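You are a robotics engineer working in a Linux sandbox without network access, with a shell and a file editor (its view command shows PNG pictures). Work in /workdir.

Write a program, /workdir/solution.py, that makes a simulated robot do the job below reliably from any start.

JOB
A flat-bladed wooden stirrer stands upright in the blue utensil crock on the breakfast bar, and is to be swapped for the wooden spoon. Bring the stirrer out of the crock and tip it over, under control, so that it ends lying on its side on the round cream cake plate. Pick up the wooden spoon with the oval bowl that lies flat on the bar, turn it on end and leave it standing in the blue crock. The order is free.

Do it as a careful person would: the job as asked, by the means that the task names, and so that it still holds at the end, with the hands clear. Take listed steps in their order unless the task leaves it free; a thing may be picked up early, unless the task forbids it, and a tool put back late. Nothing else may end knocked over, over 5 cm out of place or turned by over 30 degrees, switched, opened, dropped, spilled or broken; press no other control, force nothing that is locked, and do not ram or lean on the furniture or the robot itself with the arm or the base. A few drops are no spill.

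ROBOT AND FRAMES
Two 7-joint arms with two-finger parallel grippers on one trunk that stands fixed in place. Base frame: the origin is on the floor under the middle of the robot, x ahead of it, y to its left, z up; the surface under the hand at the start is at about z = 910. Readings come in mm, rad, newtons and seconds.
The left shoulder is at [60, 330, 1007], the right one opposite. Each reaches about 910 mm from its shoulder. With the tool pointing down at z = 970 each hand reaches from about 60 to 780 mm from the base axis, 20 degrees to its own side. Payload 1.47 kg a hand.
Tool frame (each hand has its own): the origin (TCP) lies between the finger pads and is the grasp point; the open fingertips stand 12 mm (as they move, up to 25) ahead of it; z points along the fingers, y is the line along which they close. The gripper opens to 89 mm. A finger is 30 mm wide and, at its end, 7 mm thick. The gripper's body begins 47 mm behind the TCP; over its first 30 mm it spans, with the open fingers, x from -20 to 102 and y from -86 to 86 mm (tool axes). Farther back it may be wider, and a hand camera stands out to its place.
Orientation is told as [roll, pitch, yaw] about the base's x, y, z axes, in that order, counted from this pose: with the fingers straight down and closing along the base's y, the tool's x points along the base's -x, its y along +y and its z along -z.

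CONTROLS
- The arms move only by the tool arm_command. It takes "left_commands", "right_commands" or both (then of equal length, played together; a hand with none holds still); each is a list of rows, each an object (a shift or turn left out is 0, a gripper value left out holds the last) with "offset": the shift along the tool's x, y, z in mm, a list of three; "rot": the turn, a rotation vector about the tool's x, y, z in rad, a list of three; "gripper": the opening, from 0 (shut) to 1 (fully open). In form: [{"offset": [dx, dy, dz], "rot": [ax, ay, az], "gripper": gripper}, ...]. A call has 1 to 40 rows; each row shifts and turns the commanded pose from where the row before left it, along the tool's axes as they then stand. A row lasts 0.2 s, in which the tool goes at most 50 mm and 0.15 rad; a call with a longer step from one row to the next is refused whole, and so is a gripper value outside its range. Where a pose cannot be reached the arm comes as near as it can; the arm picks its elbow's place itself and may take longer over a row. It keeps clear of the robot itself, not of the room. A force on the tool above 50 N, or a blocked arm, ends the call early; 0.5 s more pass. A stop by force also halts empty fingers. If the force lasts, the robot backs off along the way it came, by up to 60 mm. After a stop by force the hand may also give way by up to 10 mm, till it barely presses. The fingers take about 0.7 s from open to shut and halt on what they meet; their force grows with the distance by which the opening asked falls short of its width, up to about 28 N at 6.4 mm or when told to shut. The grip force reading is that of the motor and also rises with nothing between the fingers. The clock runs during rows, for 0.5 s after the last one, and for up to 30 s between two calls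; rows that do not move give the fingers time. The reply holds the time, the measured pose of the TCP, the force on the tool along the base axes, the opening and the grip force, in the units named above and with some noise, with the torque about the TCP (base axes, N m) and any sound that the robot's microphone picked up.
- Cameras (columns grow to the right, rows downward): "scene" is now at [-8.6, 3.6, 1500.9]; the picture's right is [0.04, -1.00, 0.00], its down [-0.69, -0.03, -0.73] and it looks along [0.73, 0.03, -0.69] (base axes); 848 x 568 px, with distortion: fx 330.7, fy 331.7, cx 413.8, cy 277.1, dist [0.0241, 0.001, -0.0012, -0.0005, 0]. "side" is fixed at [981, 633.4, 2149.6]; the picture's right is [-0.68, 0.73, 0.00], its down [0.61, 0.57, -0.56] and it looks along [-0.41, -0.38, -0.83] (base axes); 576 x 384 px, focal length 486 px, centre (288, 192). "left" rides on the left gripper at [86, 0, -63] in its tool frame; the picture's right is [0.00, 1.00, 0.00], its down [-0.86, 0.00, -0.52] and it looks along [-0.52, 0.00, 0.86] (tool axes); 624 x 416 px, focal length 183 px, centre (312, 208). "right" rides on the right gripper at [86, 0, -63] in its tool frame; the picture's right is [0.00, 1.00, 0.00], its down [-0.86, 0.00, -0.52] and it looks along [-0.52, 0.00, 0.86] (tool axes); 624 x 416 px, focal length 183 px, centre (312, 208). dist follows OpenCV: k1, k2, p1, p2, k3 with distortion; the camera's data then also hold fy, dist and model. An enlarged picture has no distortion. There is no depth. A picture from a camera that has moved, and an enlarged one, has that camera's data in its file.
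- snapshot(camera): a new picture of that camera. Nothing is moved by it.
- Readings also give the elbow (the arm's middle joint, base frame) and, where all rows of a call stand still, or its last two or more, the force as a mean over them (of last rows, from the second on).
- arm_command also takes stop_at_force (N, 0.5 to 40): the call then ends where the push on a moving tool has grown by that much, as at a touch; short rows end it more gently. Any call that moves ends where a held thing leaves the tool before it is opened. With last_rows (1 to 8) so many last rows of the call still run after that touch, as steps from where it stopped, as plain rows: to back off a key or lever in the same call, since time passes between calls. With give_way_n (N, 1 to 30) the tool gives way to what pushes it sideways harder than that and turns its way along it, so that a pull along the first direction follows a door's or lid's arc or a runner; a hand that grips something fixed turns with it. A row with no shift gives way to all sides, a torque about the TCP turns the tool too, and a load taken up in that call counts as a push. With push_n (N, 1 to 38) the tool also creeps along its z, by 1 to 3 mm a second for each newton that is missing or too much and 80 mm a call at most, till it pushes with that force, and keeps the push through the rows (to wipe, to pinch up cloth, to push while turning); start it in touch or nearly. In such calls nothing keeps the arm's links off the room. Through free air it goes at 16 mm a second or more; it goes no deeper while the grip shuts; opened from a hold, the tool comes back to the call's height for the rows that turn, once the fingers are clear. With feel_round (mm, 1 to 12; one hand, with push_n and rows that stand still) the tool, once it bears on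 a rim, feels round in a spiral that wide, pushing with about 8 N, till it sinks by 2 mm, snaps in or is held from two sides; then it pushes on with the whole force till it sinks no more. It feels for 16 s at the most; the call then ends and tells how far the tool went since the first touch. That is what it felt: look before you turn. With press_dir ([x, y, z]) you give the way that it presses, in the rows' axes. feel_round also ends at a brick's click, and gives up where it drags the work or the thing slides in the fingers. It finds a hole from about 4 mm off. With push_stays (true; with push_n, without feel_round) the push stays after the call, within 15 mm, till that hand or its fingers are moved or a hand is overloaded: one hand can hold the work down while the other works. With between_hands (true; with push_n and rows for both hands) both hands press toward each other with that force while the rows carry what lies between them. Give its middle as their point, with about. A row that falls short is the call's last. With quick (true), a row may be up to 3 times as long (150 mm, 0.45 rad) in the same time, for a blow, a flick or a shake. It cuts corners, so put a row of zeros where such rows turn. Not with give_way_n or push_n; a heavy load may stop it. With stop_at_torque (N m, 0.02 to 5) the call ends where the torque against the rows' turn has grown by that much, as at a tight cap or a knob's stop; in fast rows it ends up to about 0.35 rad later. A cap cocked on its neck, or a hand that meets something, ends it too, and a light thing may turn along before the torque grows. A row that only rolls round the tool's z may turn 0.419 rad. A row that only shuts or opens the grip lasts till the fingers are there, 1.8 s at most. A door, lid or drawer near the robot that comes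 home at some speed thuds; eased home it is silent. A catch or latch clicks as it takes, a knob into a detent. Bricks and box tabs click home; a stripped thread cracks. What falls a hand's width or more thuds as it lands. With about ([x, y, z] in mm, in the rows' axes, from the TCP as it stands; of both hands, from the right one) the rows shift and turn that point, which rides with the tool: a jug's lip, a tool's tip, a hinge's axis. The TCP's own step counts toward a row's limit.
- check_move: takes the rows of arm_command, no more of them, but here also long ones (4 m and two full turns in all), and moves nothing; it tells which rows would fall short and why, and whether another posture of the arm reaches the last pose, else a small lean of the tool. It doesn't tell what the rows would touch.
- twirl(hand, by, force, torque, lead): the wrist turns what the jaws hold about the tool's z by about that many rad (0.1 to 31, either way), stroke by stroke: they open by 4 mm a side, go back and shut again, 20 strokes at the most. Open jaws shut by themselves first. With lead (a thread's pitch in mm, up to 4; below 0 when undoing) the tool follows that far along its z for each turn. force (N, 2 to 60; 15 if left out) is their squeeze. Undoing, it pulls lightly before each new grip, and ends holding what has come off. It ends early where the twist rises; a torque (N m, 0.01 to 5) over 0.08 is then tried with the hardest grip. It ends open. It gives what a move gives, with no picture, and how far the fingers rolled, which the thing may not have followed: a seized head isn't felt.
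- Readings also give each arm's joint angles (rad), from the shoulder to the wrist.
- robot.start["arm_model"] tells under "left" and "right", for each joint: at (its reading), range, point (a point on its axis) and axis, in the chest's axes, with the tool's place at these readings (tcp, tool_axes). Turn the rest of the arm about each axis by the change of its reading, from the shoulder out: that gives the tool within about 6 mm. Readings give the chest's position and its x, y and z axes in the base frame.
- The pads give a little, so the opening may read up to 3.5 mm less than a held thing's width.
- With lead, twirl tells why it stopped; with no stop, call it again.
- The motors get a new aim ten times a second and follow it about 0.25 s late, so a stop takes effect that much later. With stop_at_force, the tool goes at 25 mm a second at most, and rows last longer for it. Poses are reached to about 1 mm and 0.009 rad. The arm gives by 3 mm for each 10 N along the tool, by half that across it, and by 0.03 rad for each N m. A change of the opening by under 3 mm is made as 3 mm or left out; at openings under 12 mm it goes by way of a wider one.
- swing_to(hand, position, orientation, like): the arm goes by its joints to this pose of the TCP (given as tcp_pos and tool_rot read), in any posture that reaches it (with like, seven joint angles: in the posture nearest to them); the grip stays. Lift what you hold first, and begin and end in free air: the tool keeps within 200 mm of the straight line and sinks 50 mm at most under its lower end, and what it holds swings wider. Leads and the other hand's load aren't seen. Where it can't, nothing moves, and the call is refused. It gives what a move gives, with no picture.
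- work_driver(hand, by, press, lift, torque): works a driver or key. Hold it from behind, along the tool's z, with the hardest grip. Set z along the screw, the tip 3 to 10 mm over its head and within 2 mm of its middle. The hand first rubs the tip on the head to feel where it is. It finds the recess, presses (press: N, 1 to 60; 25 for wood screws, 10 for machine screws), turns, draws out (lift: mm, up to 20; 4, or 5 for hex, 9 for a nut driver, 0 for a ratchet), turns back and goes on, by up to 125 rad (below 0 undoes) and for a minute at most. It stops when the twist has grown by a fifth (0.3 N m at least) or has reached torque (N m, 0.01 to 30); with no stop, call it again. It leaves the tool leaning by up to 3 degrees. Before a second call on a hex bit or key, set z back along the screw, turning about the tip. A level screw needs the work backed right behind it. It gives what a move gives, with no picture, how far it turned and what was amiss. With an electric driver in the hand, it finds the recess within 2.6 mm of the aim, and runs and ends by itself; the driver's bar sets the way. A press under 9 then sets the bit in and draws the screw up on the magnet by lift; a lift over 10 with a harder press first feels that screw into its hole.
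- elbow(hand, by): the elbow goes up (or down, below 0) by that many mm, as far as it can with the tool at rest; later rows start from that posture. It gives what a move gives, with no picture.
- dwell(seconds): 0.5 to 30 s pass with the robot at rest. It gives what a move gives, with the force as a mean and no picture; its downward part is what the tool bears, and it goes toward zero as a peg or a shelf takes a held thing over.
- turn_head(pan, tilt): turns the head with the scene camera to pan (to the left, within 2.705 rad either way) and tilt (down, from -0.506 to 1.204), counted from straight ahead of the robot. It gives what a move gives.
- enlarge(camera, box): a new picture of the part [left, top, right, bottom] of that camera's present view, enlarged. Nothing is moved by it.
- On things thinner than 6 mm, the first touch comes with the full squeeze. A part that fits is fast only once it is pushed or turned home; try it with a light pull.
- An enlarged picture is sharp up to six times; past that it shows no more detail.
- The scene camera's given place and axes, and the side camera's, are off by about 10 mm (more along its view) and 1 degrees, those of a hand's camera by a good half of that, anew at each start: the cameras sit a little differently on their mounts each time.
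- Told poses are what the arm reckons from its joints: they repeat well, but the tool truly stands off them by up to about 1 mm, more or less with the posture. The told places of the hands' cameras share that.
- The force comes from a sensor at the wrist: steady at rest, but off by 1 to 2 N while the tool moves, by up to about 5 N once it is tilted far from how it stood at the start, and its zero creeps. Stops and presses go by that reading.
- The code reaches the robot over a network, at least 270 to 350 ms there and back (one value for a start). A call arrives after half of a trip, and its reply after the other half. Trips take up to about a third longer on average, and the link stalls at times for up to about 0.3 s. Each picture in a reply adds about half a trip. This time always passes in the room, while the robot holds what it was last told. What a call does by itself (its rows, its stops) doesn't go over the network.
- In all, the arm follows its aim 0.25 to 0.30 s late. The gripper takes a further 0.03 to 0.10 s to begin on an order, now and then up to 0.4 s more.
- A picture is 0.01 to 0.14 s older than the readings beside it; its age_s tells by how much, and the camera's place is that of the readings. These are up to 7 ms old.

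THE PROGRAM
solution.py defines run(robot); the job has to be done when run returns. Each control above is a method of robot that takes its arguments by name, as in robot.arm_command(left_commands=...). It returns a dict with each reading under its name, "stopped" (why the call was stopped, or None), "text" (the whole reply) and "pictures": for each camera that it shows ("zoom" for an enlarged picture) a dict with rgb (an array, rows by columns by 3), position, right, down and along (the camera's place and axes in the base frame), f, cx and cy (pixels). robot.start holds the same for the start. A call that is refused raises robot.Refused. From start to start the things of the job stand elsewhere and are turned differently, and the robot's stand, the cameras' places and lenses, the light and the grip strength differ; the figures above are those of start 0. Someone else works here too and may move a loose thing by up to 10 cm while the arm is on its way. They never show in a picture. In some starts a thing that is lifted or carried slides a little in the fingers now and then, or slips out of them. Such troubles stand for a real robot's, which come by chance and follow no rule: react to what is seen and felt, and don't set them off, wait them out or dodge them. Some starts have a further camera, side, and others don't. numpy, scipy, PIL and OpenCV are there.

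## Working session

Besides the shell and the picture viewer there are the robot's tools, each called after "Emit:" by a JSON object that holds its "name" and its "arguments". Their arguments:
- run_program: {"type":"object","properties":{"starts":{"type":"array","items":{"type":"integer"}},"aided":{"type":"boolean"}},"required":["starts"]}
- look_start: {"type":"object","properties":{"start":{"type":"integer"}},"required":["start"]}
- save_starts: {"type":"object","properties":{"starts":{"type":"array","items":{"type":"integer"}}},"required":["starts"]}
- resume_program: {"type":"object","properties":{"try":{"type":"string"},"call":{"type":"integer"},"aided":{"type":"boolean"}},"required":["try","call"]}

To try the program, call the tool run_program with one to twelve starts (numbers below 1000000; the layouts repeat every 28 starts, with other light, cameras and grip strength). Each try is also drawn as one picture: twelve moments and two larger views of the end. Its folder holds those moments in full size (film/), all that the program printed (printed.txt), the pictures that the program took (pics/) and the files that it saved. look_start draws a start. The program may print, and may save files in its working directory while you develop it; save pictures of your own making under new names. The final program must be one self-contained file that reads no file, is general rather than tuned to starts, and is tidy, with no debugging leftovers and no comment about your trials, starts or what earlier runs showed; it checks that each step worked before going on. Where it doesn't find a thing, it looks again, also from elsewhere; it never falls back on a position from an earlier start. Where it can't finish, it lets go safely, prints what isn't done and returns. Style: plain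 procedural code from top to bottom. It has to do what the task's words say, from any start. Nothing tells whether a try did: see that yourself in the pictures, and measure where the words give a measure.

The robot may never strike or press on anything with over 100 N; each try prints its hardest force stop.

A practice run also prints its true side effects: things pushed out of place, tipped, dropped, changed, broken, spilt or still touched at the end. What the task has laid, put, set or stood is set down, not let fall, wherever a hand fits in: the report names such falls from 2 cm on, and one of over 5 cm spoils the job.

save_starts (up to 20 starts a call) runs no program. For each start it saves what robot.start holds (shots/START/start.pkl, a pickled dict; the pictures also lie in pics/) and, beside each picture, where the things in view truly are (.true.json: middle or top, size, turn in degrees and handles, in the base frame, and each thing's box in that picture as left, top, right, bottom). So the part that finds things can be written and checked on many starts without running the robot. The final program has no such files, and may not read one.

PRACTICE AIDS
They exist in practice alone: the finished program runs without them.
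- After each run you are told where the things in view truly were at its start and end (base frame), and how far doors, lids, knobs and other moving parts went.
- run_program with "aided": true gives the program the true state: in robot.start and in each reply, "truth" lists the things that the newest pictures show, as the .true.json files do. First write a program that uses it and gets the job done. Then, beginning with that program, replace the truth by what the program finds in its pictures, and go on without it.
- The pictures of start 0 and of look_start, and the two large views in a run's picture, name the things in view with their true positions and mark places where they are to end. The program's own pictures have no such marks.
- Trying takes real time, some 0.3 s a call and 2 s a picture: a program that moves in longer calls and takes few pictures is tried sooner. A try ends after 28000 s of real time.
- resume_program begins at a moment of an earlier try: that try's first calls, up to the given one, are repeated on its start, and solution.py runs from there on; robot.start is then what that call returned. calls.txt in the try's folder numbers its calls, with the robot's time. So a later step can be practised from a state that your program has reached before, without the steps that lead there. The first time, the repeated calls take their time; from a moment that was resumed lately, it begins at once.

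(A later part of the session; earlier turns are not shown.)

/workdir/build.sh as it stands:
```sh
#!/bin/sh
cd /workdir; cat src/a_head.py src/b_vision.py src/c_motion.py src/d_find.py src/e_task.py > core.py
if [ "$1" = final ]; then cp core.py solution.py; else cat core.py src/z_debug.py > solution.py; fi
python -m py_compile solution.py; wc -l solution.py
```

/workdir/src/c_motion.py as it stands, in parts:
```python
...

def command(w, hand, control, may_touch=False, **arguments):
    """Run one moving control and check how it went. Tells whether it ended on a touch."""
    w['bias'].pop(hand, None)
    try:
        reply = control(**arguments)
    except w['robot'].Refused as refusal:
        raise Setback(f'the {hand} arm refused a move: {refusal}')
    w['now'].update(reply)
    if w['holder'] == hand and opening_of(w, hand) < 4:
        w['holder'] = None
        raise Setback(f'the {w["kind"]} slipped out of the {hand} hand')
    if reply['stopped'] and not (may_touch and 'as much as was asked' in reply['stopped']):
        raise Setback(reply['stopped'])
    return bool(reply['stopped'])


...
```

```bash
cd /workdir; sed -i 's/def command(w, hand, control, may_touch=False, \*\*arguments):/def command(w, hand, control, may_touch=False, \/, **arguments):/' src/c_motion.py; ./build.sh; export OMP_NUM_THREADS=1 OPENBLAS_NUM_THREADS=1; (timeout 550 python fake.py 0 $(seq 0 13) > v/f0.txt 2>&1 &  timeout 550 python fake.py 0 $(seq 14 27) > v/f1.txt 2>&1; wait); cat v/f0.txt v/f1.txt | cut -c1-190
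```

```text
911 solution.py
start 0 [548. 142.] [ 520.  379.  916. -162.    0.] Done: the stirrer lies on the plate and the spoon stands in the crock.
  right empty n=2 price=1.0 gap0=33 gap=32 awk=0.3 q=[-0.01  0.11  0.1   2.03  1.54  1.52 -2.24] z=[-0.07  1.   -0.04] x=[-0.1   0.04  0.99]
  right stirrer n=3 price=0.0 gap0=67 gap=17 awk=0.0 q=[ 0.12 -0.33  0.27  2.13 -0.32  1.27 -0.38] z=[ 0.21 -0.33 -0.92] x=[ 0.68  0.73 -0.1 ]
  left empty n=3 price=0.0 gap0=114 gap=30 awk=0.6 q=[ 1.14 -0.44 -1.01  1.99 -0.38  1.41 -2.59] z=[-0.  0. -1.] x=[-0.95 -0.31  0.  ]
  left spoon n=3 price=0.0 gap0=36 gap=22 awk=0.3 q=[ 0.12 -0.09 -0.27  1.84  1.55  1.56 -1.76] z=[ 0.16 -0.99 -0.  ] x=[0.12 0.02 0.99]
  calls 55 23.3
start 1 [553.  85.] [729. 423. 916. -52.   0.] Done: the stirrer lies on the plate and the spoon stands in the crock.
  right empty n=4 price=0.0 gap0=59 gap=20 awk=0.1 q=[ 0.69  0.05  0.51  2.52  0.77 -1.12 -0.55] z=[ 0.87  0.5  -0.02] x=[-0.05  0.13  0.99]
  right stirrer n=4 price=0.0 gap0=58 gap=16 awk=0.0 q=[ 0.07 -0.22 -0.01  1.97  0.05  1.54 -1.17] z=[-0.15  0.04 -0.99] x=[ 0.34  0.94 -0.01]
  left empty n=3 price=1.3 gap0=115 gap=25 awk=0.1 q=[-0.07  0.64 -0.02  0.95  0.01  1.39 -1.  ] z=[ 0.16  0.02 -0.99] x=[ 0.6  -0.79  0.09]
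  left spoon n=3 price=0.0 gap0=36 gap=17 awk=0.3 q=[-0.26  0.56  0.36  1.11  1.45  1.97 -1.61] z=[-0.45 -0.89  0.09] x=[-0.07  0.13  0.99]
  calls 60 22.0
start 2 [551. 127.] [ 507.  328.  916. -149.    0.] Done: the stirrer lies on the plate and the spoon stands in the crock.
  right empty n=4 price=0.0 gap0=56 gap=29 awk=0.1 q=[ 0.6  -0.01  0.38  2.67  0.25 -1.12 -0.25] z=[0.73 0.68 0.02] x=[-0.11  0.09  0.99]
  right stirrer n=3 price=0.0 gap0=58 gap=16 awk=0.0 q=[ 0.12 -0.29 -0.01  2.09 -0.08  1.22 -1.08] z=[ 0.13 -0.06 -0.99] x=[ 0.34  0.94 -0.01]
  left empty n=2 price=0.0 gap0=79 gap=30 awk=0.1 q=[ 0.12 -0.23 -0.05  2.03 -0.01  1.34 -2.53] z=[-0.  0. -1.] x=[-0.86 -0.52  0.  ]
  left spoon n=3 price=0.0 gap0=36 gap=22 awk=0.3 q=[-0.09 -0.06 -0.04  1.82  1.57  1.57 -1.76] z=[ 0.13 -0.99  0.  ] x=[0.12 0.02 0.99]
  calls 54 21.5
start 3 [504. -50.] [456. 351. 916.  23.   0.] Done: the stirrer lies on the plate and the spoon stands in the crock.
  right empty n=6 price=0.2 gap0=40 gap=34 awk=0.4 q=[ 0.88  0.41  0.66  1.61 -1.32  2.27  2.32] z=[ 0.68 -0.72 -0.12] x=[-0.02 -0.18  0.98]
  right stirrer n=3 price=0.0 gap0=45 gap=16 awk=0.1 q=[-0.17 -0.59 -0.18  2.33  0.03  1.24  1.75] z=[ 0.18  0.07 -0.98] x=[-0.48 -0.86 -0.15]
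  left empty n=2 price=0.0 gap0=121 gap=30 awk=0.0 q=[-0.09 -0.14  0.01  1.94  0.    1.34  0.31] z=[ 0. -0. -1.] x=[0.92 0.39 0.  ]
  left spoon n=3 price=0.0 gap0=36 gap=22 awk=0.3 q=[ 0.36 -0.27  0.24  2.26 -0.26 -0.45  0.3 ] z=[ 0.76 -0.65 -0.  ] x=[0.08 0.09 0.99]
  calls 61 20.6
start 4 [555.  42.] [606. 485. 916. -96.   0.] Done: the stirrer lies on the plate and the spoon stands in the crock.
  right empty n=4 price=0.1 gap0=43 gap=17 awk=0.4 q=[ 1.01  0.39  0.41  1.7  -1.48  1.97  2.25] z=[ 0.84 -0.54 -0.03] x=[-0.05 -0.13  0.99]
  right stirrer n=3 price=0.0 gap0=38 gap=14 awk=0.1 q=[ 0.39  0.17 -0.45  1.54  0.03  1.67  1.33] z=[-0.22 -0.03 -0.97] x=[ 0.17 -0.98 -0.01]
  left empty n=2 price=0.0 gap0=121 gap=30 awk=0.1 q=[-0.17  0.26 -0.04  1.46  0.01  1.42 -1.89] z=[-0.  0. -1.] x=[-0.1  -0.99  0.  ]
  left spoon n=3 price=0.0 gap0=36 gap=22 awk=0.3 q=[-0.13  0.33  0.21  1.35  1.48  1.76 -1.67] z=[-0.26 -0.97  0.  ] x=[-0.11  0.03  0.99]
  calls 59 22.3
start 5 [555.  75.] [ 476.  451.  916. -118.    0.] Done: the stirrer lies on the plate and the spoon stands in the crock.
  right empty n=3 price=0.3 gap0=43 gap=34 awk=0.3 q=[ 0.64 -0.19  0.53  2.11 -1.28  1.2   2.  ] z=[ 0.95 -0.14 -0.29] x=[ 0.26 -0.18  0.95]
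  right stirrer n=3 price=0.0 gap0=42 gap=13 awk=0.0 q=[-0.06  0.12 -0.01  1.59  0.02  1.75  0.47] z=[-0.31  0.04 -0.95] x=[ 0.81 -0.51 -0.28]
  left empty n=2 price=0.0 gap0=116 gap=30 awk=0.1 q=[-0.01 -0.26 -0.18  2.05 -0.05  1.34 -2.23] z=[-0.  0. -1.] x=[-0.47 -0.88  0.  ]
  left spoon n=3 price=0.0 gap0=36 gap=22 awk=0.3 q=[-0.05  0.01  0.03  1.73  1.58  1.54 -1.75] z=[ 0.05 -1.   -0.  ] x=[0.12 0.01 0.99]
  calls 57 20.4
start 6 [543. -35.] [643. 317. 916. -45.   0.] Done: the stirrer lies on the plate and the spoon stands in the crock.
  right empty n=2 price=0.1 gap0=54 gap=18 awk=0.4 q=[ 0.04 -0.44 -0.13  2.6   1.64  1.32 -2.3 ] z=[ 0.32  0.95 -0.03] x=[-0.12  0.07  0.99]
  right stirrer n=3 price=0.0 gap0=76 gap=15 awk=0.0 q=[ 0.07  0.1  -0.    1.61  0.07  1.61 -1.16] z=[-0.19  0.06 -0.98] x=[ 0.34  0.94 -0.01]
  left empty n=3 price=0.0 gap0=121 gap=30 awk=0.1 q=[ 0.07  0.54  0.01  1.06 -0.    1.55 -0.71] z=[-0. -0. -1.] x=[ 0.71 -0.71  0.  ]
  left spoon n=3 price=0.0 gap0=36 gap=22 awk=0.1 q=[ 0.38 -0.19  0.2   2.2  -0.14 -0.45  0.17] z=[ 0.8 -0.6 -0. ] x=[0.07 0.09 0.99]
  calls 60 19.3
start 7 [427.  80.] [592. 311. 916. -53.   0.] Done: the stirrer lies on the plate and the spoon stands in the crock.
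  right empty n=4 price=0.0 gap0=60 gap=26 awk=0.3 q=[ 0.3  -0.19 -0.17  2.81 -0.96 -1.23  0.54] z=[0.53 0.85 0.  ] x=[ 0.12 -0.07  0.99]
  right stirrer n=3 price=0.0 gap0=47 gap=18 awk=0.0 q=[-0.02 -0.19 -0.18  1.96 -0.02  1.37  1.03] z=[-0.    0.01 -1.  ] x=[ 0.34 -0.94 -0.01]
  left empty n=2 price=0.0 gap0=121 gap=30 awk=0.0 q=[ 0.06  0.29  0.04  1.42 -0.01  1.43 -0.82] z=[-0. -0. -1.] x=[ 0.6 -0.8  0. ]
  left spoon n=3 price=0.0 gap0=36 gap=22 awk=0.2 q=[-0.06 -0.06 -0.    1.81  1.49  1.97 -1.77] z=[-0.33 -0.94 -0.  ] x=[ 0.11 -0.04  0.99]
  calls 56 17.7
start 8 [398.  31.] [653. 493. 916. 103.   0.] Done: the stirrer lies on the plate and the spoon stands in the crock.
  right empty n=2 price=0.1 gap0=48 gap=33 awk=0.4 q=[ 0.05 -0.46 -0.17  2.67  1.62  1.45 -2.1 ] z=[0.23 0.97 0.04] x=[ 0.12 -0.07  0.99]
  right stirrer n=3 price=0.0 gap0=58 gap=13 awk=0.0 q=[ 0.02  0.05  0.    1.68  0.09  1.68 -1.2 ] z=[-0.26  0.08 -0.96] x=[ 0.34  0.94 -0.01]
  left empty n=3 price=0.0 gap0=121 gap=30 awk=0.1 q=[-0.22  0.56 -0.19  1.03  0.1   1.56  1.41] z=[ 0.  0. -1.] x=[-0.22  0.97  0.  ]
  left spoon n=4 price=0.0 gap0=36 gap=22 awk=0.2 q=[-0.08  0.21  0.22  1.5   1.44  2.14 -1.73] z=[-0.66 -0.75 -0.  ] x=[-0.09  0.08  0.99]
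  calls 58 22.4
start 9 [372. -34.] [ 474.  192.  916. -157.    0.] Done: the stirrer lies on the plate and the spoon stands in the crock.
  right empty n=2 price=0.0 gap0=75 gap=25 awk=0.3 q=[-0.04 -0.22 -0.3   2.41  1.16  1.98 -2.4 ] z=[-0.23  0.97 -0.  ] x=[-0.13 -0.03  0.99]
  right stirrer n=3 price=0.0 gap0=58 gap=18 awk=0.1 q=[-0.07 -0.34  0.02  2.09  0.    1.41 -1.27] z=[-0.03 -0.   -1.  ] x=[ 0.34  0.94 -0.01]
  left empty n=2 price=0.0 gap0=94 gap=30 awk=0.1 q=[ 0.28 -0.25  0.1   2.05  0.02  1.34 -2.37] z=[-0.  0. -1.] x=[-0.92 -0.39  0.  ]
  left spoon n=3 price=0.0 gap0=36 gap=22 awk=0.3 q=[ 0.15  0.04  0.1   1.71  1.51  1.91 -1.75] z=[-0.57 -0.83  0.  ] x=[-0.1   0.07  0.99]
  calls 54 19.9
start 10 [698.  84.] [557. 394. 916. -12.   0.] Done: the stirrer lies on the plate and the spoon stands in the crock.
  right empty n=3 price=0.1 gap0=47 gap=31 awk=0.1 q=[ 0.23  0.23  0.2   2.36 -0.17 -1.04  0.18] z=[0.84 0.54 0.03] x=[ 0.05 -0.13  0.99]
  right stirrer n=3 price=0.0 gap0=58 gap=15 awk=0.0 q=[ 0.05  0.15 -0.01  1.56  0.06  1.62 -1.19] z=[-0.18  0.05 -0.98] x=[ 0.34  0.94 -0.01]
  left empty n=2 price=0.0 gap0=121 gap=30 awk=0.0 q=[-0.05  0.22 -0.06  1.52  0.01  1.41 -0.32] z=[-0. -0. -1.] x=[ 0.98 -0.21  0.  ]
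  left spoon n=3 price=0.0 gap0=36 gap=21 awk=0.0 q=[ 0.23  0.07  0.15  1.92  0.03 -0.42 -0.04] z=[ 0.93 -0.35  0.06] x=[-0.02  0.12  0.99]
  calls 58 22.0
start 11 [482.  69.] [771. 390. 916. 124.   0.] Done: the stirrer lies on the plate and the spoon stands in the crock.
  right empty n=5 price=0.1 gap0=42 gap=34 awk=0.3 q=[ 0.37  0.23 -0.42  1.79  1.33  1.93 -2.24] z=[-0.38  0.92 -0.14] x=[-0.18  0.08  0.98]
  right stirrer n=3 price=0.0 gap0=57 gap=18 awk=0.0 q=[ 0.39  0.06  0.04  1.68 -0.11  1.51 -0.95] z=[-0.05 -0.14 -0.99] x=[ 0.17  0.97 -0.15]
  left empty n=3 price=0.6 gap0=116 gap=25 awk=0.4 q=[-0.04  0.72 -0.13  0.8   0.03  1.5   2.03] z=[ 0.12  0.08 -0.99] x=[-0.56  0.83  0.  ]
  left spoon n=3 price=0.0 gap0=36 gap=22 awk=0.4 q=[ 0.7  -0.18  0.38  1.92 -1.51  1.55  1.76] z=[0.88 0.47 0.  ] x=[ 0.06 -0.1   0.99]
  calls 59 23.7
start 12 [554.  76.] [643. 381. 916. 147.   0.] Done: the stirrer lies on the plate and the spoon stands in the crock.
  right empty n=2 price=0.1 gap0=40 gap=33 awk=0.3 q=[-0.03  0.09  0.11  1.95  1.54  1.28 -1.88] z=[ 0.16  0.98 -0.15] x=[0.16 0.12 0.98]
  right stirrer n=3 price=0.0 gap0=92 gap=17 awk=0.0 q=[ 0.16 -0.22  0.26  1.99 -0.11  1.4  -0.96] z=[ 0.03 -0.16 -0.99] x=[ 0.18  0.97 -0.15]
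  left empty n=3 price=0.0 gap0=121 gap=30 awk=0.1 q=[-0.    0.26 -0.16  1.46  0.04  1.42  2.4 ] z=[ 0.  0. -1.] x=[-0.84  0.54  0.  ]
  left spoon n=3 price=0.0 gap0=36 gap=22 awk=0.4 q=[ 0.59  0.01  0.39  1.74 -1.58  1.55  1.75] z=[0.84 0.54 0.  ] x=[-0.06  0.1   0.99]
  calls 56 20.6
start 13 [400.  71.] [594. 463. 916. -49.   0.] Done: the stirrer lies on the plate and the spoon stands in the crock.
  right empty n=2 price=0.4 gap0=42 gap=34 awk=0.5 q=[ 0.26 -1.06  0.36  2.72  1.53  0.78 -1.53] z=[ 0.37  0.87 -0.32] x=[-0.    0.34  0.94]
  right stirrer n=3 price=0.0 gap0=71 gap=11 awk=0.0 q=[ 0.09  0.12  0.13  1.59 -0.09  1.86 -1.05] z=[-0.39 -0.16 -0.91] x=[ 0.24  0.93 -0.27]
  left empty n=3 price=0.0 gap0=121 gap=30 awk=0.1 q=[-0.14  0.33 -0.05  1.36  0.02  1.45 -1.04] z=[-0. -0. -1.] x=[ 0.66 -0.75  0.  ]
  left spoon n=3 price=0.0 gap0=36 gap=22 awk=0.2 q=[-0.22  0.14  0.25  1.59  1.43  2.18 -1.75] z=[-0.61 -0.8  -0.  ] x=[-0.09  0.07  0.99]
  calls 58 19.8
start 14 [741. -31.] [518. 358. 916. -11.   0.] Done: the stirrer lies on the plate and the spoon stands in the crock.
  right empty n=3 price=0.0 gap0=50 gap=23 awk=0.5 q=[ 1.04  0.64 -0.13  1.32 -1.55  1.37  1.83] z=[ 0.9  -0.44 -0.01] x=[0.07 0.12 0.99]
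  right stirrer n=3 price=0.0 gap0=48 gap=17 awk=0.0 q=[ 0.11 -0.12 -0.19  1.91  0.04  1.27  0.96] z=[ 0.08  0.06 -1.  ] x=[ 0.5  -0.87 -0.01]
  left empty n=2 price=0.0 gap0=121 gap=30 awk=0.0 q=[-0.02  0.07 -0.02  1.7   0.    1.37 -0.23] z=[-0. -0. -1.] x=[ 0.98 -0.19  0.  ]
  left spoon n=3 price=0.0 gap0=36 gap=20 awk=0.1 q=[ 0.45  0.37  0.07  1.52  0.08 -0.32 -0.1 ] z=[ 0.88 -0.46  0.1 ] x=[-0.06  0.1   0.99]
  calls 59 20.5
start 15 [525. 103.] [501. 372. 916. -78.   0.] Done: the stirrer lies on the plate and the spoon stands in the crock.
  right empty n=3 price=0.3 gap0=82 gap=34 awk=0.1 q=[ 0.5  -0.51  0.49  2.69  0.41 -0.39 -0.24] z=[ 0.73  0.64 -0.25] x=[0.09 0.27 0.96]
  right stirrer n=3 price=0.0 gap0=58 gap=14 awk=0.1 q=[-0.02 -0.37  0.27  2.15 -0.25  1.37 -0.91] z=[ 0.07 -0.33 -0.94] x=[ 0.38  0.88 -0.28]
  left empty n=2 price=0.0 gap0=65 gap=30 awk=0.0 q=[ 0.02 -0.1  -0.02  1.9  -0.    1.34 -1.36] z=[-0. -0. -1.] x=[ 0.21 -0.98  0.  ]
  left spoon n=3 price=0.0 gap0=36 gap=22 awk=0.3 q=[-0.14  0.15  0.03  1.58  1.52  1.86 -1.73] z=[-0.19 -0.98 -0.  ] x=[-0.12  0.02  0.99]
  calls 53 20.3
start 16 [727. 169.] [485. 304. 916. 162.   0.] Done: the stirrer lies on the plate and the spoon stands in the crock.
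  right empty n=3 price=0.0 gap0=64 gap=25 awk=0.2 q=[ 0.31  0.42  0.24  2.04 -0.15 -0.87  0.14] z=[ 0.8  0.6 -0. ] x=[ 0.08 -0.11  0.99]
  right stirrer n=3 price=0.0 gap0=58 gap=18 awk=0.0 q=[ 0.17 -0.2  -0.07  1.98 -0.03  1.35 -1.12] z=[ 0.02 -0.02 -1.  ] x=[ 0.34  0.94 -0.01]
  left empty n=3 price=0.0 gap0=50 gap=30 awk=0.4 q=[-0.85 -0.45  0.72  2.1   0.3   1.4   2.59] z=[ 0.  0. -1.] x=[-0.95  0.31  0.  ]
  left spoon n=3 price=0.0 gap0=36 gap=21 awk=0.0 q=[ 0.09  0.08  0.16  1.91  0.04 -0.42 -0.05] z=[ 0.97 -0.23  0.06] x=[-0.03  0.11  0.99]
  calls 59 21.5
start 17 [679. -17.] [716. 172. 916. 166.   0.] Done: the stirrer lies on the plate and the spoon stands in the crock.
  right empty n=3 price=0.0 gap0=63 gap=19 awk=0.0 q=[ 0.13  0.04  0.13  2.53 -0.25 -0.99  0.26] z=[ 0.89  0.45 -0.02] x=[ 0.08 -0.11  0.99]
  right stirrer n=3 price=0.0 gap0=58 gap=15 awk=0.1 q=[ 0.09 -0.33 -0.08  2.14 -0.1   1.17 -1.18] z=[ 0.16 -0.07 -0.98] x=[ 0.34  0.94 -0.01]
  left empty n=4 price=0.0 gap0=83 gap=30 awk=1.3 q=[-0.27  0.93  1.32  0.84 -0.93  1.82 -2.81] z=[ 0.  0. -1.] x=[-0.97  0.24  0.  ]
  left spoon n=5 price=0.0 gap0=36 gap=21 awk=0.1 q=[ 0.23  0.17  0.35  1.81  0.16 -0.4  -0.2 ] z=[ 0.87 -0.48  0.06] x=[-0.    0.12  0.99]
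  calls 63 20.7
start 18 [482. -46.] [ 427.  287.  916. -158.    0.] Done: the stirrer lies on the plate and the spoon stands in the crock.
  right empty n=4 price=0.2 gap0=42 gap=34 awk=0.4 q=[ 1.01  0.5   0.52  1.49 -1.46  2.12  1.93] z=[ 0.79 -0.6  -0.11] x=[0.17 0.04 0.98]
  right stirrer n=3 price=0.0 gap0=58 gap=15 awk=0.1 q=[ 0.25 -0.47 -0.13  2.24 -0.29  1.28 -1.  ] z=[ 0.12 -0.21 -0.97] x=[ 0.36  0.92 -0.15]
  left empty n=2 price=0.0 gap0=121 gap=30 awk=0.2 q=[ 0.28 -0.5  -0.08  2.26 -0.04  1.38 -2.54] z=[-0.  0. -1.] x=[-0.93 -0.37  0.  ]
  left spoon n=3 price=0.0 gap0=36 gap=22 awk=0.3 q=[ 0.12  0.04  0.13  1.7   1.57  1.53 -1.74] z=[-0.2  -0.98 -0.  ] x=[ 0.12 -0.02  0.99]
  calls 57 21.2
start 19 [663. 118.] [389. 141. 916. -17.   0.] Done: the stirrer lies on the plate and the spoon stands in the crock.
  right empty n=2 price=0.3 gap0=70 gap=34 awk=0.3 q=[-0.01 -0.01  0.29  1.98  1.53  0.97 -2.02] z=[ 0.26  0.93 -0.25] x=[-0.07  0.28  0.96]
  right stirrer n=3 price=0.0 gap0=55 gap=15 awk=0.0 q=[ 0.16 -0.23  0.21  2.   -0.21  1.56 -0.48] z=[-0.08 -0.31 -0.95] x=[ 0.65  0.71 -0.28]
  left empty n=2 price=0.0 gap0=71 gap=30 awk=0.0 q=[ 0.27 -0.2   0.2   2.    0.04  1.34  0.17] z=[-0. -0. -1.] x=[ 0.96 -0.29  0.  ]
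  left spoon n=3 price=0.0 gap0=36 gap=22 awk=0.0 q=[ 0.18 -0.08  0.15  2.09 -0.04 -0.44  0.04] z=[ 0.94 -0.33 -0.  ] x=[0.04 0.11 0.99]
  calls 59 21.0
start 20 [448.  12.] [701. 222. 916. 154.   0.] Done: the stirrer lies on the plate and the spoon stands in the crock.
  right empty n=2 price=0.3 gap0=32 gap=30 awk=0.7 q=[ 0.34 -1.23  0.55  2.86 -0.39  0.3   1.1 ] z=[ 0.93  0.23 -0.27] x=[ 0.3  -0.07  0.95]
  right stirrer n=3 price=0.0 gap0=58 gap=17 awk=0.0 q=[ 0.05 -0.07  0.17  1.84 -0.24  1.53 -0.97] z=[-0.09 -0.27 -0.96] x=[ 0.33  0.9  -0.29]
  left empty n=3 price=0.0 gap0=106 gap=30 awk=0.4 q=[ 0.61  0.61 -0.79  1.09  0.42  1.59  2.62] z=[ 0.  0. -1.] x=[-0.9   0.44  0.  ]
  left spoon n=3 price=0.0 gap0=36 gap=18 awk=0.4 q=[ 1.13  0.1   0.15  1.63 -1.53  1.9   1.74] z=[0.81 0.58 0.  ] x=[ 0.07 -0.1   0.99]
  calls 58 22.1
start 21 [745.  65.] [558. 322. 916.  60.   0.] Done: the stirrer lies on the plate and the spoon stands in the crock.
  right empty n=3 price=0.7 gap0=55 gap=34 awk=0.3 q=[-0.14  0.3   0.27  1.62  1.36  1.16 -1.98] z=[ 0.2   0.95 -0.24] x=[-0.08  0.26  0.96]
  right stirrer n=3 price=0.0 gap0=92 gap=13 awk=0.0 q=[ 0.16 -0.11  0.26  1.89 -0.29  1.53 -0.4 ] z=[-0.03 -0.35 -0.94] x=[ 0.66  0.7  -0.28]
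  left empty n=2 price=0.0 gap0=121 gap=30 awk=0.0 q=[ 0.02  0.14 -0.09  1.62  0.01  1.38  0.98] z=[ 0. -0. -1.] x=[0.5  0.87 0.  ]
  left spoon n=3 price=0.0 gap0=36 gap=21 awk=0.1 q=[ 0.36  0.24  0.02  1.7   0.01 -0.37 -0.01] z=[ 0.93 -0.35  0.06] x=[-0.02  0.12  0.99]
  calls 59 19.4
start 22 [695.  65.] [525. 279. 916.  31.   0.] Done: the stirrer lies on the plate and the spoon stands in the crock.
  right empty n=4 price=0.4 gap0=43 gap=27 awk=0.1 q=[ 0.58  0.26  0.3   2.27  0.74 -1.15 -0.33] z=[0.98 0.2  0.01] x=[ 0.02 -0.14  0.99]
  right stirrer n=6 price=0.0 gap0=60 gap=17 awk=0.0 q=[ 0.2  -0.31  0.04  2.07  0.06  1.43 -0.65] z=[-0.06  0.03 -1.  ] x=[ 0.64  0.77 -0.01]
  left empty n=2 price=0.0 gap0=121 gap=30 awk=0.0 q=[ 0.09  0.08 -0.03  1.7   0.    1.37  0.6 ] z=[ 0. -0. -1.] x=[0.86 0.52 0.  ]
  left spoon n=3 price=0.0 gap0=36 gap=21 awk=0.0 q=[ 0.32  0.09  0.08  1.9   0.02 -0.42 -0.03] z=[ 0.92 -0.38  0.06] x=[-0.02  0.12  0.99]
  calls 60 21.5
start 23 [453. -17.] [513. 289. 916. 144.   0.] Done: the stirrer lies on the plate and the spoon stands in the crock.
  right empty n=2 price=0.0 gap0=43 gap=19 awk=0.5 q=[ 0.06 -0.65 -0.19  2.75  1.5   1.41 -2.24] z=[ 0.2   0.98 -0.02] x=[-0.13  0.05  0.99]
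  right stirrer n=3 price=0.0 gap0=58 gap=15 awk=0.0 q=[ 0.01 -0.2   0.04  1.95  0.07  1.57 -1.19] z=[-0.17  0.05 -0.98] x=[ 0.34  0.94 -0.01]
  left empty n=3 price=0.0 gap0=118 gap=30 awk=0.1 q=[-0.06 -0.21  0.09  2.01  0.02  1.34  2.53] z=[ 0.  0. -1.] x=[-0.81  0.59  0.  ]
  left spoon n=3 price=0.0 gap0=36 gap=22 awk=0.3 q=[ 0.42 -0.3  -0.12  2.2  -1.21 -0.73  1.06] z=[ 0.55 -0.83  0.  ] x=[0.1  0.07 0.99]
  calls 59 22.7
start 24 [680.  61.] [ 663.  223.  916. -176.    0.] Done: the stirrer lies on the plate and the spoon stands in the crock.
  right empty n=3 price=0.7 gap0=71 gap=31 awk=0.5 q=[ 0.93  0.33  0.29  1.89 -1.75  1.64  2.31] z=[ 0.95 -0.31  0.09] x=[-0.12 -0.07  0.99]
  right stirrer n=3 price=0.0 gap0=43 gap=16 awk=0.1 q=[-0.03 -0.38 -0.19  2.24 -0.09  0.88  1.56] z=[ 0.37 -0.08 -0.93] x=[-0.17 -0.98  0.02]
  left empty n=3 price=0.0 gap0=58 gap=30 awk=0.4 q=[-0.51  0.5   0.99  1.35 -0.41  1.51 -2.63] z=[-0.  0. -1.] x=[-1.   -0.07  0.  ]
  left spoon n=5 price=0.0 gap0=36 gap=21 awk=0.0 q=[ 0.14  0.05  0.28  1.95  0.04 -0.43 -0.05] z=[ 0.92 -0.39  0.06] x=[-0.01  0.12  0.99]
  calls 60 20.4
start 25 [560. 132.] [ 785.  432.  916. -100.    0.] Done: the stirrer lies on the plate and the spoon stands in the crock.
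  right empty n=3 price=0.4 gap0=43 gap=22 awk=0.3 q=[ 0.04  0.42  0.2   1.49  1.36  1.34 -1.75] z=[-0.07  0.98 -0.19] x=[0.12 0.2  0.97]
  right stirrer n=3 price=0.0 gap0=43 gap=10 awk=0.0 q=[-0.   -0.19  0.31  2.05 -0.33  1.08 -0.76] z=[ 0.3  -0.27 -0.92] x=[ 0.39  0.91 -0.14]
  left empty n=3 price=2.6 gap0=109 gap=19 awk=0.2 q=[-0.16  0.54  0.06  1.16  0.05  1.18 -1.87] z=[ 0.27 -0.05 -0.96] x=[-0.17 -0.98  0.  ]
  left spoon n=3 price=0.0 gap0=36 gap=22 awk=0.3 q=[-0.21  0.21  0.05  1.5   1.52  1.84 -1.71] z=[-0.11 -0.99 -0.  ] x=[-0.12  0.01  0.99]
  calls 56 22.8
start 26 [568. 170.] [ 392.  412.  916. -107.    0.] Done: the stirrer lies on the plate and the spoon stands in the crock.
  right empty n=5 price=0.0 gap0=42 gap=21 awk=0.6 q=[ 0.98  0.59  0.52  1.49 -1.84  1.64  1.86] z=[ 1.   -0.1  -0.01] x=[0.02 0.13 0.99]
  right stirrer n=3 price=0.0 gap0=41 gap=17 awk=0.1 q=[-0.26 -0.39  0.19  2.15  0.06  1.29  1.83] z=[ 0.08 -0.02 -1.  ] x=[-0.34 -0.94 -0.01]
  left empty n=2 price=0.0 gap0=114 gap=30 awk=0.1 q=[ 0.08 -0.55 -0.16  2.28 -0.08  1.4  -1.91] z=[-0.  0. -1.] x=[-0.29 -0.96  0.  ]
  left spoon n=3 price=0.0 gap0=36 gap=22 awk=0.3 q=[-0.09 -0.06 -0.13  1.81  1.56  1.56 -1.75] z=[ 0.22 -0.98 -0.  ] x=[0.11 0.03 0.99]
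  calls 57 21.3
start 27 [768.  83.] [640. 449. 916. -67.   0.] Done: the stirrer lies on the plate and the spoon stands in the crock.
  right empty n=3 price=0.5 gap0=59 gap=32 awk=0.6 q=[ 0.96  0.5   0.05  1.58 -1.73  1.41  2.22] z=[ 0.94 -0.34  0.03] x=[-0.08 -0.11  0.99]
  right stirrer n=4 price=0.0 gap0=49 gap=14 awk=0.0 q=[ 0.13 -0.25 -0.21  2.08  0.11  1.11  0.93] z=[ 0.21  0.13 -0.97] x=[ 0.5  -0.87 -0.01]
  left empty n=3 price=0.0 gap0=121 gap=30 awk=0.1 q=[-0.13  0.47 -0.01  1.16  0.    1.51 -1.3 ] z=[-0. -0. -1.] x=[ 0.39 -0.92  0.  ]
  left spoon n=3 price=0.0 gap0=36 gap=20 awk=0.1 q=[ 0.23  0.3   0.16  1.62  0.14 -0.36 -0.18] z=[ 0.94 -0.32  0.1 ] x=[-0.08  0.09  0.99]
  calls 60 19.0
```

Emit:
{"name": "run_program", "arguments": {"starts": [0,9], "aided": true}}

```text
start 0: the program ran to its end; ended at 175 s after 96 calls; force stops 0; side effects: none; picture: runs/009_start0/film.png
truly, at the start (base frame, mm): wooden spatula middle [513.0, 110.0, 1068.0], turned -132.0 degrees; cake plate middle [427.0, -283.0, 919.0], turned -3.0 degrees; wooden spoon middle [520.0, 379.0, 918.0], turned -162.0 degrees; utensil crock middle [548.0, 142.0, 990.0], turned 2.0 degrees; honey pot middle [647.0, -264.0, 975.0], turned 180.0 degrees; oil cruet middle [716.0, -178.0, 985.0], turned 180.0 degrees; pepper grinder middle [725.0, -241.0, 979.0], turned 180.0 degrees
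truly, at the end (base frame, mm): wooden spatula middle [429.0, -278.0, 933.0], turned 49.0 degrees; cake plate middle [427.0, -283.0, 919.0], turned -3.0 degrees; wooden spoon middle [597.0, 146.0, 1068.0], turned 14.0 degrees; honey pot middle [647.0, -264.0, 975.0], turned 180.0 degrees; utensil crock middle [548.0, 142.0, 990.0], turned 2.0 degrees
19.3 198.   -0.3] 0.82 0.2
   fit blue crock_outline 1 [551.  141.1] 0.48 0.1
   glide left [480.2 365.5 948.2] goal [479.6 365.6 948. ] False [0.0, 0.4, 0.0] 43.6 t 117.4
   glide left [480.8 365.6 933.7] goal [479.8 365.7 924. ] True [-0.2, 0.4, 0.7] 43.6 t 120.9
   glide left [480.6 365.9 935.9] goal [480.8 365.6 935.9] False [-0.1, 0.5, 0.1] 43.6 t 122.0
   glide left [ 479.2  365.7 1007.9] goal [ 479.7  365.7 1008. ] False [-0.4, 0.7, 0.0] 11.2 t 127.4
>> stand_in_crock ('left',) {} 127.4
   fit wood utensil_outline 1 [191.3   0.3  19.2   1.7   2.7] 0.77 0.2
   route 3 1.5
   travel left 54 price 0.0 [ 0.12 -0.08 -0.27  1.82  1.52  1.55 -1.74] tcp [ 548.  160. 1302.] z [ 0.16 -0.99 -0.03] 5.2 t 138.7
   fit wood utensil_outline 1 [195.9  -0.8  15.9   1.   -5.1] 0.63 0.3
   fit blue crock_outline 2 [551.  141.2] 0.44 0.2
   glide left [ 551.7  156.6 1290.6] goal [ 551.5  157.5 1290.8] False [-0.5, -0.1, 0.0] 10.8 t 142.0
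   fit wood utensil_outline 1 [195.6  -0.8  15.5   1.   -4.3] 0.63 0.3
   fit blue crock_outline 2 [551.  141.2] 0.44 0.2
   glide left [ 594.8  165.1 1133.3] goal [ 595.3  163.8 1132.6] False [-0.5, -0.1, -0.3] 10.8 t 151.5
   glide left [ 594.2  163.5 1115.2] goal [ 595.3  163.8 1098.6] True [0.2, -0.3, 0.5] 10.8 t 156.1
   glide left [ 580.4  252.8 1116.6] goal [ 580.7  252.6 1116.7] False [-0.2, -0.1, 0.4] 38.4 t 163.9
>> park ('left', 0) {} 163.9
   route 2 0.0
   travel left 0 price 0.0 [-0.33 -0.7  -0.    1.94  0.34  1.39 -0.57] tcp [ 400.  370. 1285.] z [ 0.55 -0.15 -0.82] 0.2 t 167.9
>> park ('right', 0) {} 169.3
   fit blue crock_outline 1 [546.1 141.6] 0.48 0.1
   fit blue crock_outline 2 [550.6 141.1] 0.38 0.2
   fit blue crock_outline 1 [546.  141.5] 0.48 0.1
   fit blue crock_outline 1 [548.  143.7] 0.42 0.1
   fit blue crock_outline 1 [552.7 141.7] 0.4 0.1
   fit cream disc_outline 1 [ 432.5 -296.4  136. ] 0.69 0.1
   fit cream disc_outline 1 [ 429.2 -283.4  131.6] 0.66 0.0
   fit grey corner_outline 2 [ 334.2 -501.1] 0.26 0.2
   fit dark disc_outline 2 [ 747.9 -272.9  153.9] 0.24 0.1
   fit wood utensil_outline 3 [601.7 144.8  20.4   8.   98.1] 0.55 0.5
   fit wood utensil_outline 1 [ 454.4 -289.4  919.7   49.3    0. ] 0.33 0.5
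   fit wood utensil_outline 1 [ 416.6 -283.6  954.7   50.9    2. ] 0.44 0.2
   fit wood utensil_outline 1 [ 417.  -284.7  954.6   49.1    2. ] 0.3 0.2
   lying {'stirrer': array([ 433.5 , -294.93,  933.  ,   50.9 ,    0.  ])}
Done: the stirrer lies on the plate and the spoon stands in the crock.

start 9: the program ran to its end; ended at 199 s after 115 calls; force stops 0; side effects: none; picture: runs/009_start9/film.png
truly, at the start (base frame, mm): wooden spatula middle [324.0, -39.0, 1068.0], turned -168.0 degrees; cake plate middle [415.0, -395.0, 919.0], turned -180.0 degrees; wooden spoon middle [474.0, 192.0, 918.0], turned -157.0 degrees; utensil crock middle [372.0, -34.0, 990.0], turned -34.0 degrees; honey pot middle [597.0, -313.0, 975.0], turned 180.0 degrees
truly, at the end (base frame, mm): wooden spatula middle [414.0, -391.0, 933.0], turned 69.0 degrees; cake plate middle [415.0, -395.0, 919.0], turned -180.0 degrees; wooden spoon middle [418.0, -46.0, 1068.0], turned -45.0 degrees; utensil crock middle [372.0, -34.0, 990.0], turned -34.0 degrees; honey pot middle [597.0, -313.0, 975.0], turned 180.0 degrees; pepper grinder middle [675.0, -291.0, 979.0], turned -180.0 degrees
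truly, parts that move: frother button slides from 0 (shut) to 2 (open) mm: -0 at the start, -0 to -0 on the way, -0 at the end
27.1  -30.4 1111. ] goal [ 427.2  -30.9 1096. ] True [0.4, -0.1, 0.5] 10.7 t 170.6
   glide left [ 455.9   55.1 1116.5] goal [ 456.5   54.5 1116.8] False [0.5, 0.0, -0.1] 38.5 t 178.3
>> park ('left', 1) {} 178.3
   route 2 0.0
   travel left 0 price 0.0 [-0.15 -0.55  0.07  1.85  0.37  1.33 -0.59] tcp [ 450.  270. 1285.] z [ 0.5  -0.29 -0.82] 0.2 t 182.3
>> park ('right', 1) {} 183.8
   fit blue crock_outline 1 [370.5 -32.1] 0.37 0.1
   fit blue crock_outline 2 [376.1 -33. ] 0.31 0.2
   fit blue crock_outline 1 [370.3 -32.1] 0.37 0.1
   fit blue crock_outline 1 [377.9 -31.1] 0.41 0.1
   fit blue crock_outline 1 [373.2 -33.9] 0.26 0.1
   fit cream disc_outline 1 [ 416.8 -392.4  131.2] 0.48 0.1
   fit cream disc_outline 1 [ 420.7 -390.8  131.7] 0.47 0.0
   fit grey corner_outline 2 [ 222.4 -525.4] 0.13 0.2
   fit dark disc_outline 2 [ 699.3 -311.9  151.2] 0.3 0.2
   fit wood utensil_outline 3 [423.1 -46.4  16.8 -16.   77.6] 0.42 0.4
   fit wood utensil_outline 1 [ 688.3 -326.9  930.    97.3    0. ] 0.32 0.4
   fit wood utensil_outline 1 [ 697.4 -358.4  903.3   98.3   -2. ] 0.21 0.2
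   fit wood utensil_outline 1 [ 688.1 -329.9  926.3   98.     0.6] 0.25 0.2
   lying {}
Setback: the stirrer was not found
>> park ('left', 2) {} 183.8
   route 1 0.0
   travel left 0 price 0.0 [-0.21 -0.87  0.1   2.03  0.15  1.38 -0.11] tcp [ 360.  320. 1285.] z [ 0.57  0.   -0.82] 0.2 t 191.2
>> park ('right', 2) {} 191.2
   route 1 0.0
   travel right 0 price 0.0 [-0.02 -0.84  0.2   2.    0.06  1.36  0.17] tcp [ 360. -240. 1285.] z [ 0.57  0.   -0.82] 0.2 t 193.0
   fit blue crock_outline 1 [375.5 -32.4] 0.37 0.1
   fit blue crock_outline 2 [376.7 -29.3] 0.3 0.1
   fit blue crock_outline 1 [375.5 -32.4] 0.37 0.1
   fit blue crock_outline 1 [377.2 -29.3] 0.43 0.1
   fit blue crock_outline 1 [370.9 -34.1] 0.23 0.1
   fit cream disc_outline 1 [ 417.5 -390.5  132.4] 0.53 0.1
   fit cream disc_outline 1 [ 424.1 -385.3  131.1] 0.47 0.1
   fit grey corner_outline 2 [ 285.1 -364. ] 0.14 0.2
   fit dark disc_outline 2 [ 796.2 -223.2  149.2] 0.09 0.1
   fit wood utensil_outline 3 [425.4 -42.6  14.4 -13.7  82.9] 0.35 0.4
   fit wood utensil_outline 1 [ 421.2 -388.5  929.7   68.8    0. ] 0.42 0.5
   fit wood utensil_outline 1 [ 400.  -377.2  953.2   70.7    1.7] 0.51 0.2
   fit wood utensil_outline 1 [ 402.  -380.3  950.5   70.3    2. ] 0.34 0.2
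   lying {'stirrer': array([ 415.32, -390.65,  933.  ,   70.68,    0.  ])}
Done: the stirrer lies on the plate and the spoon stands in the crock.
```

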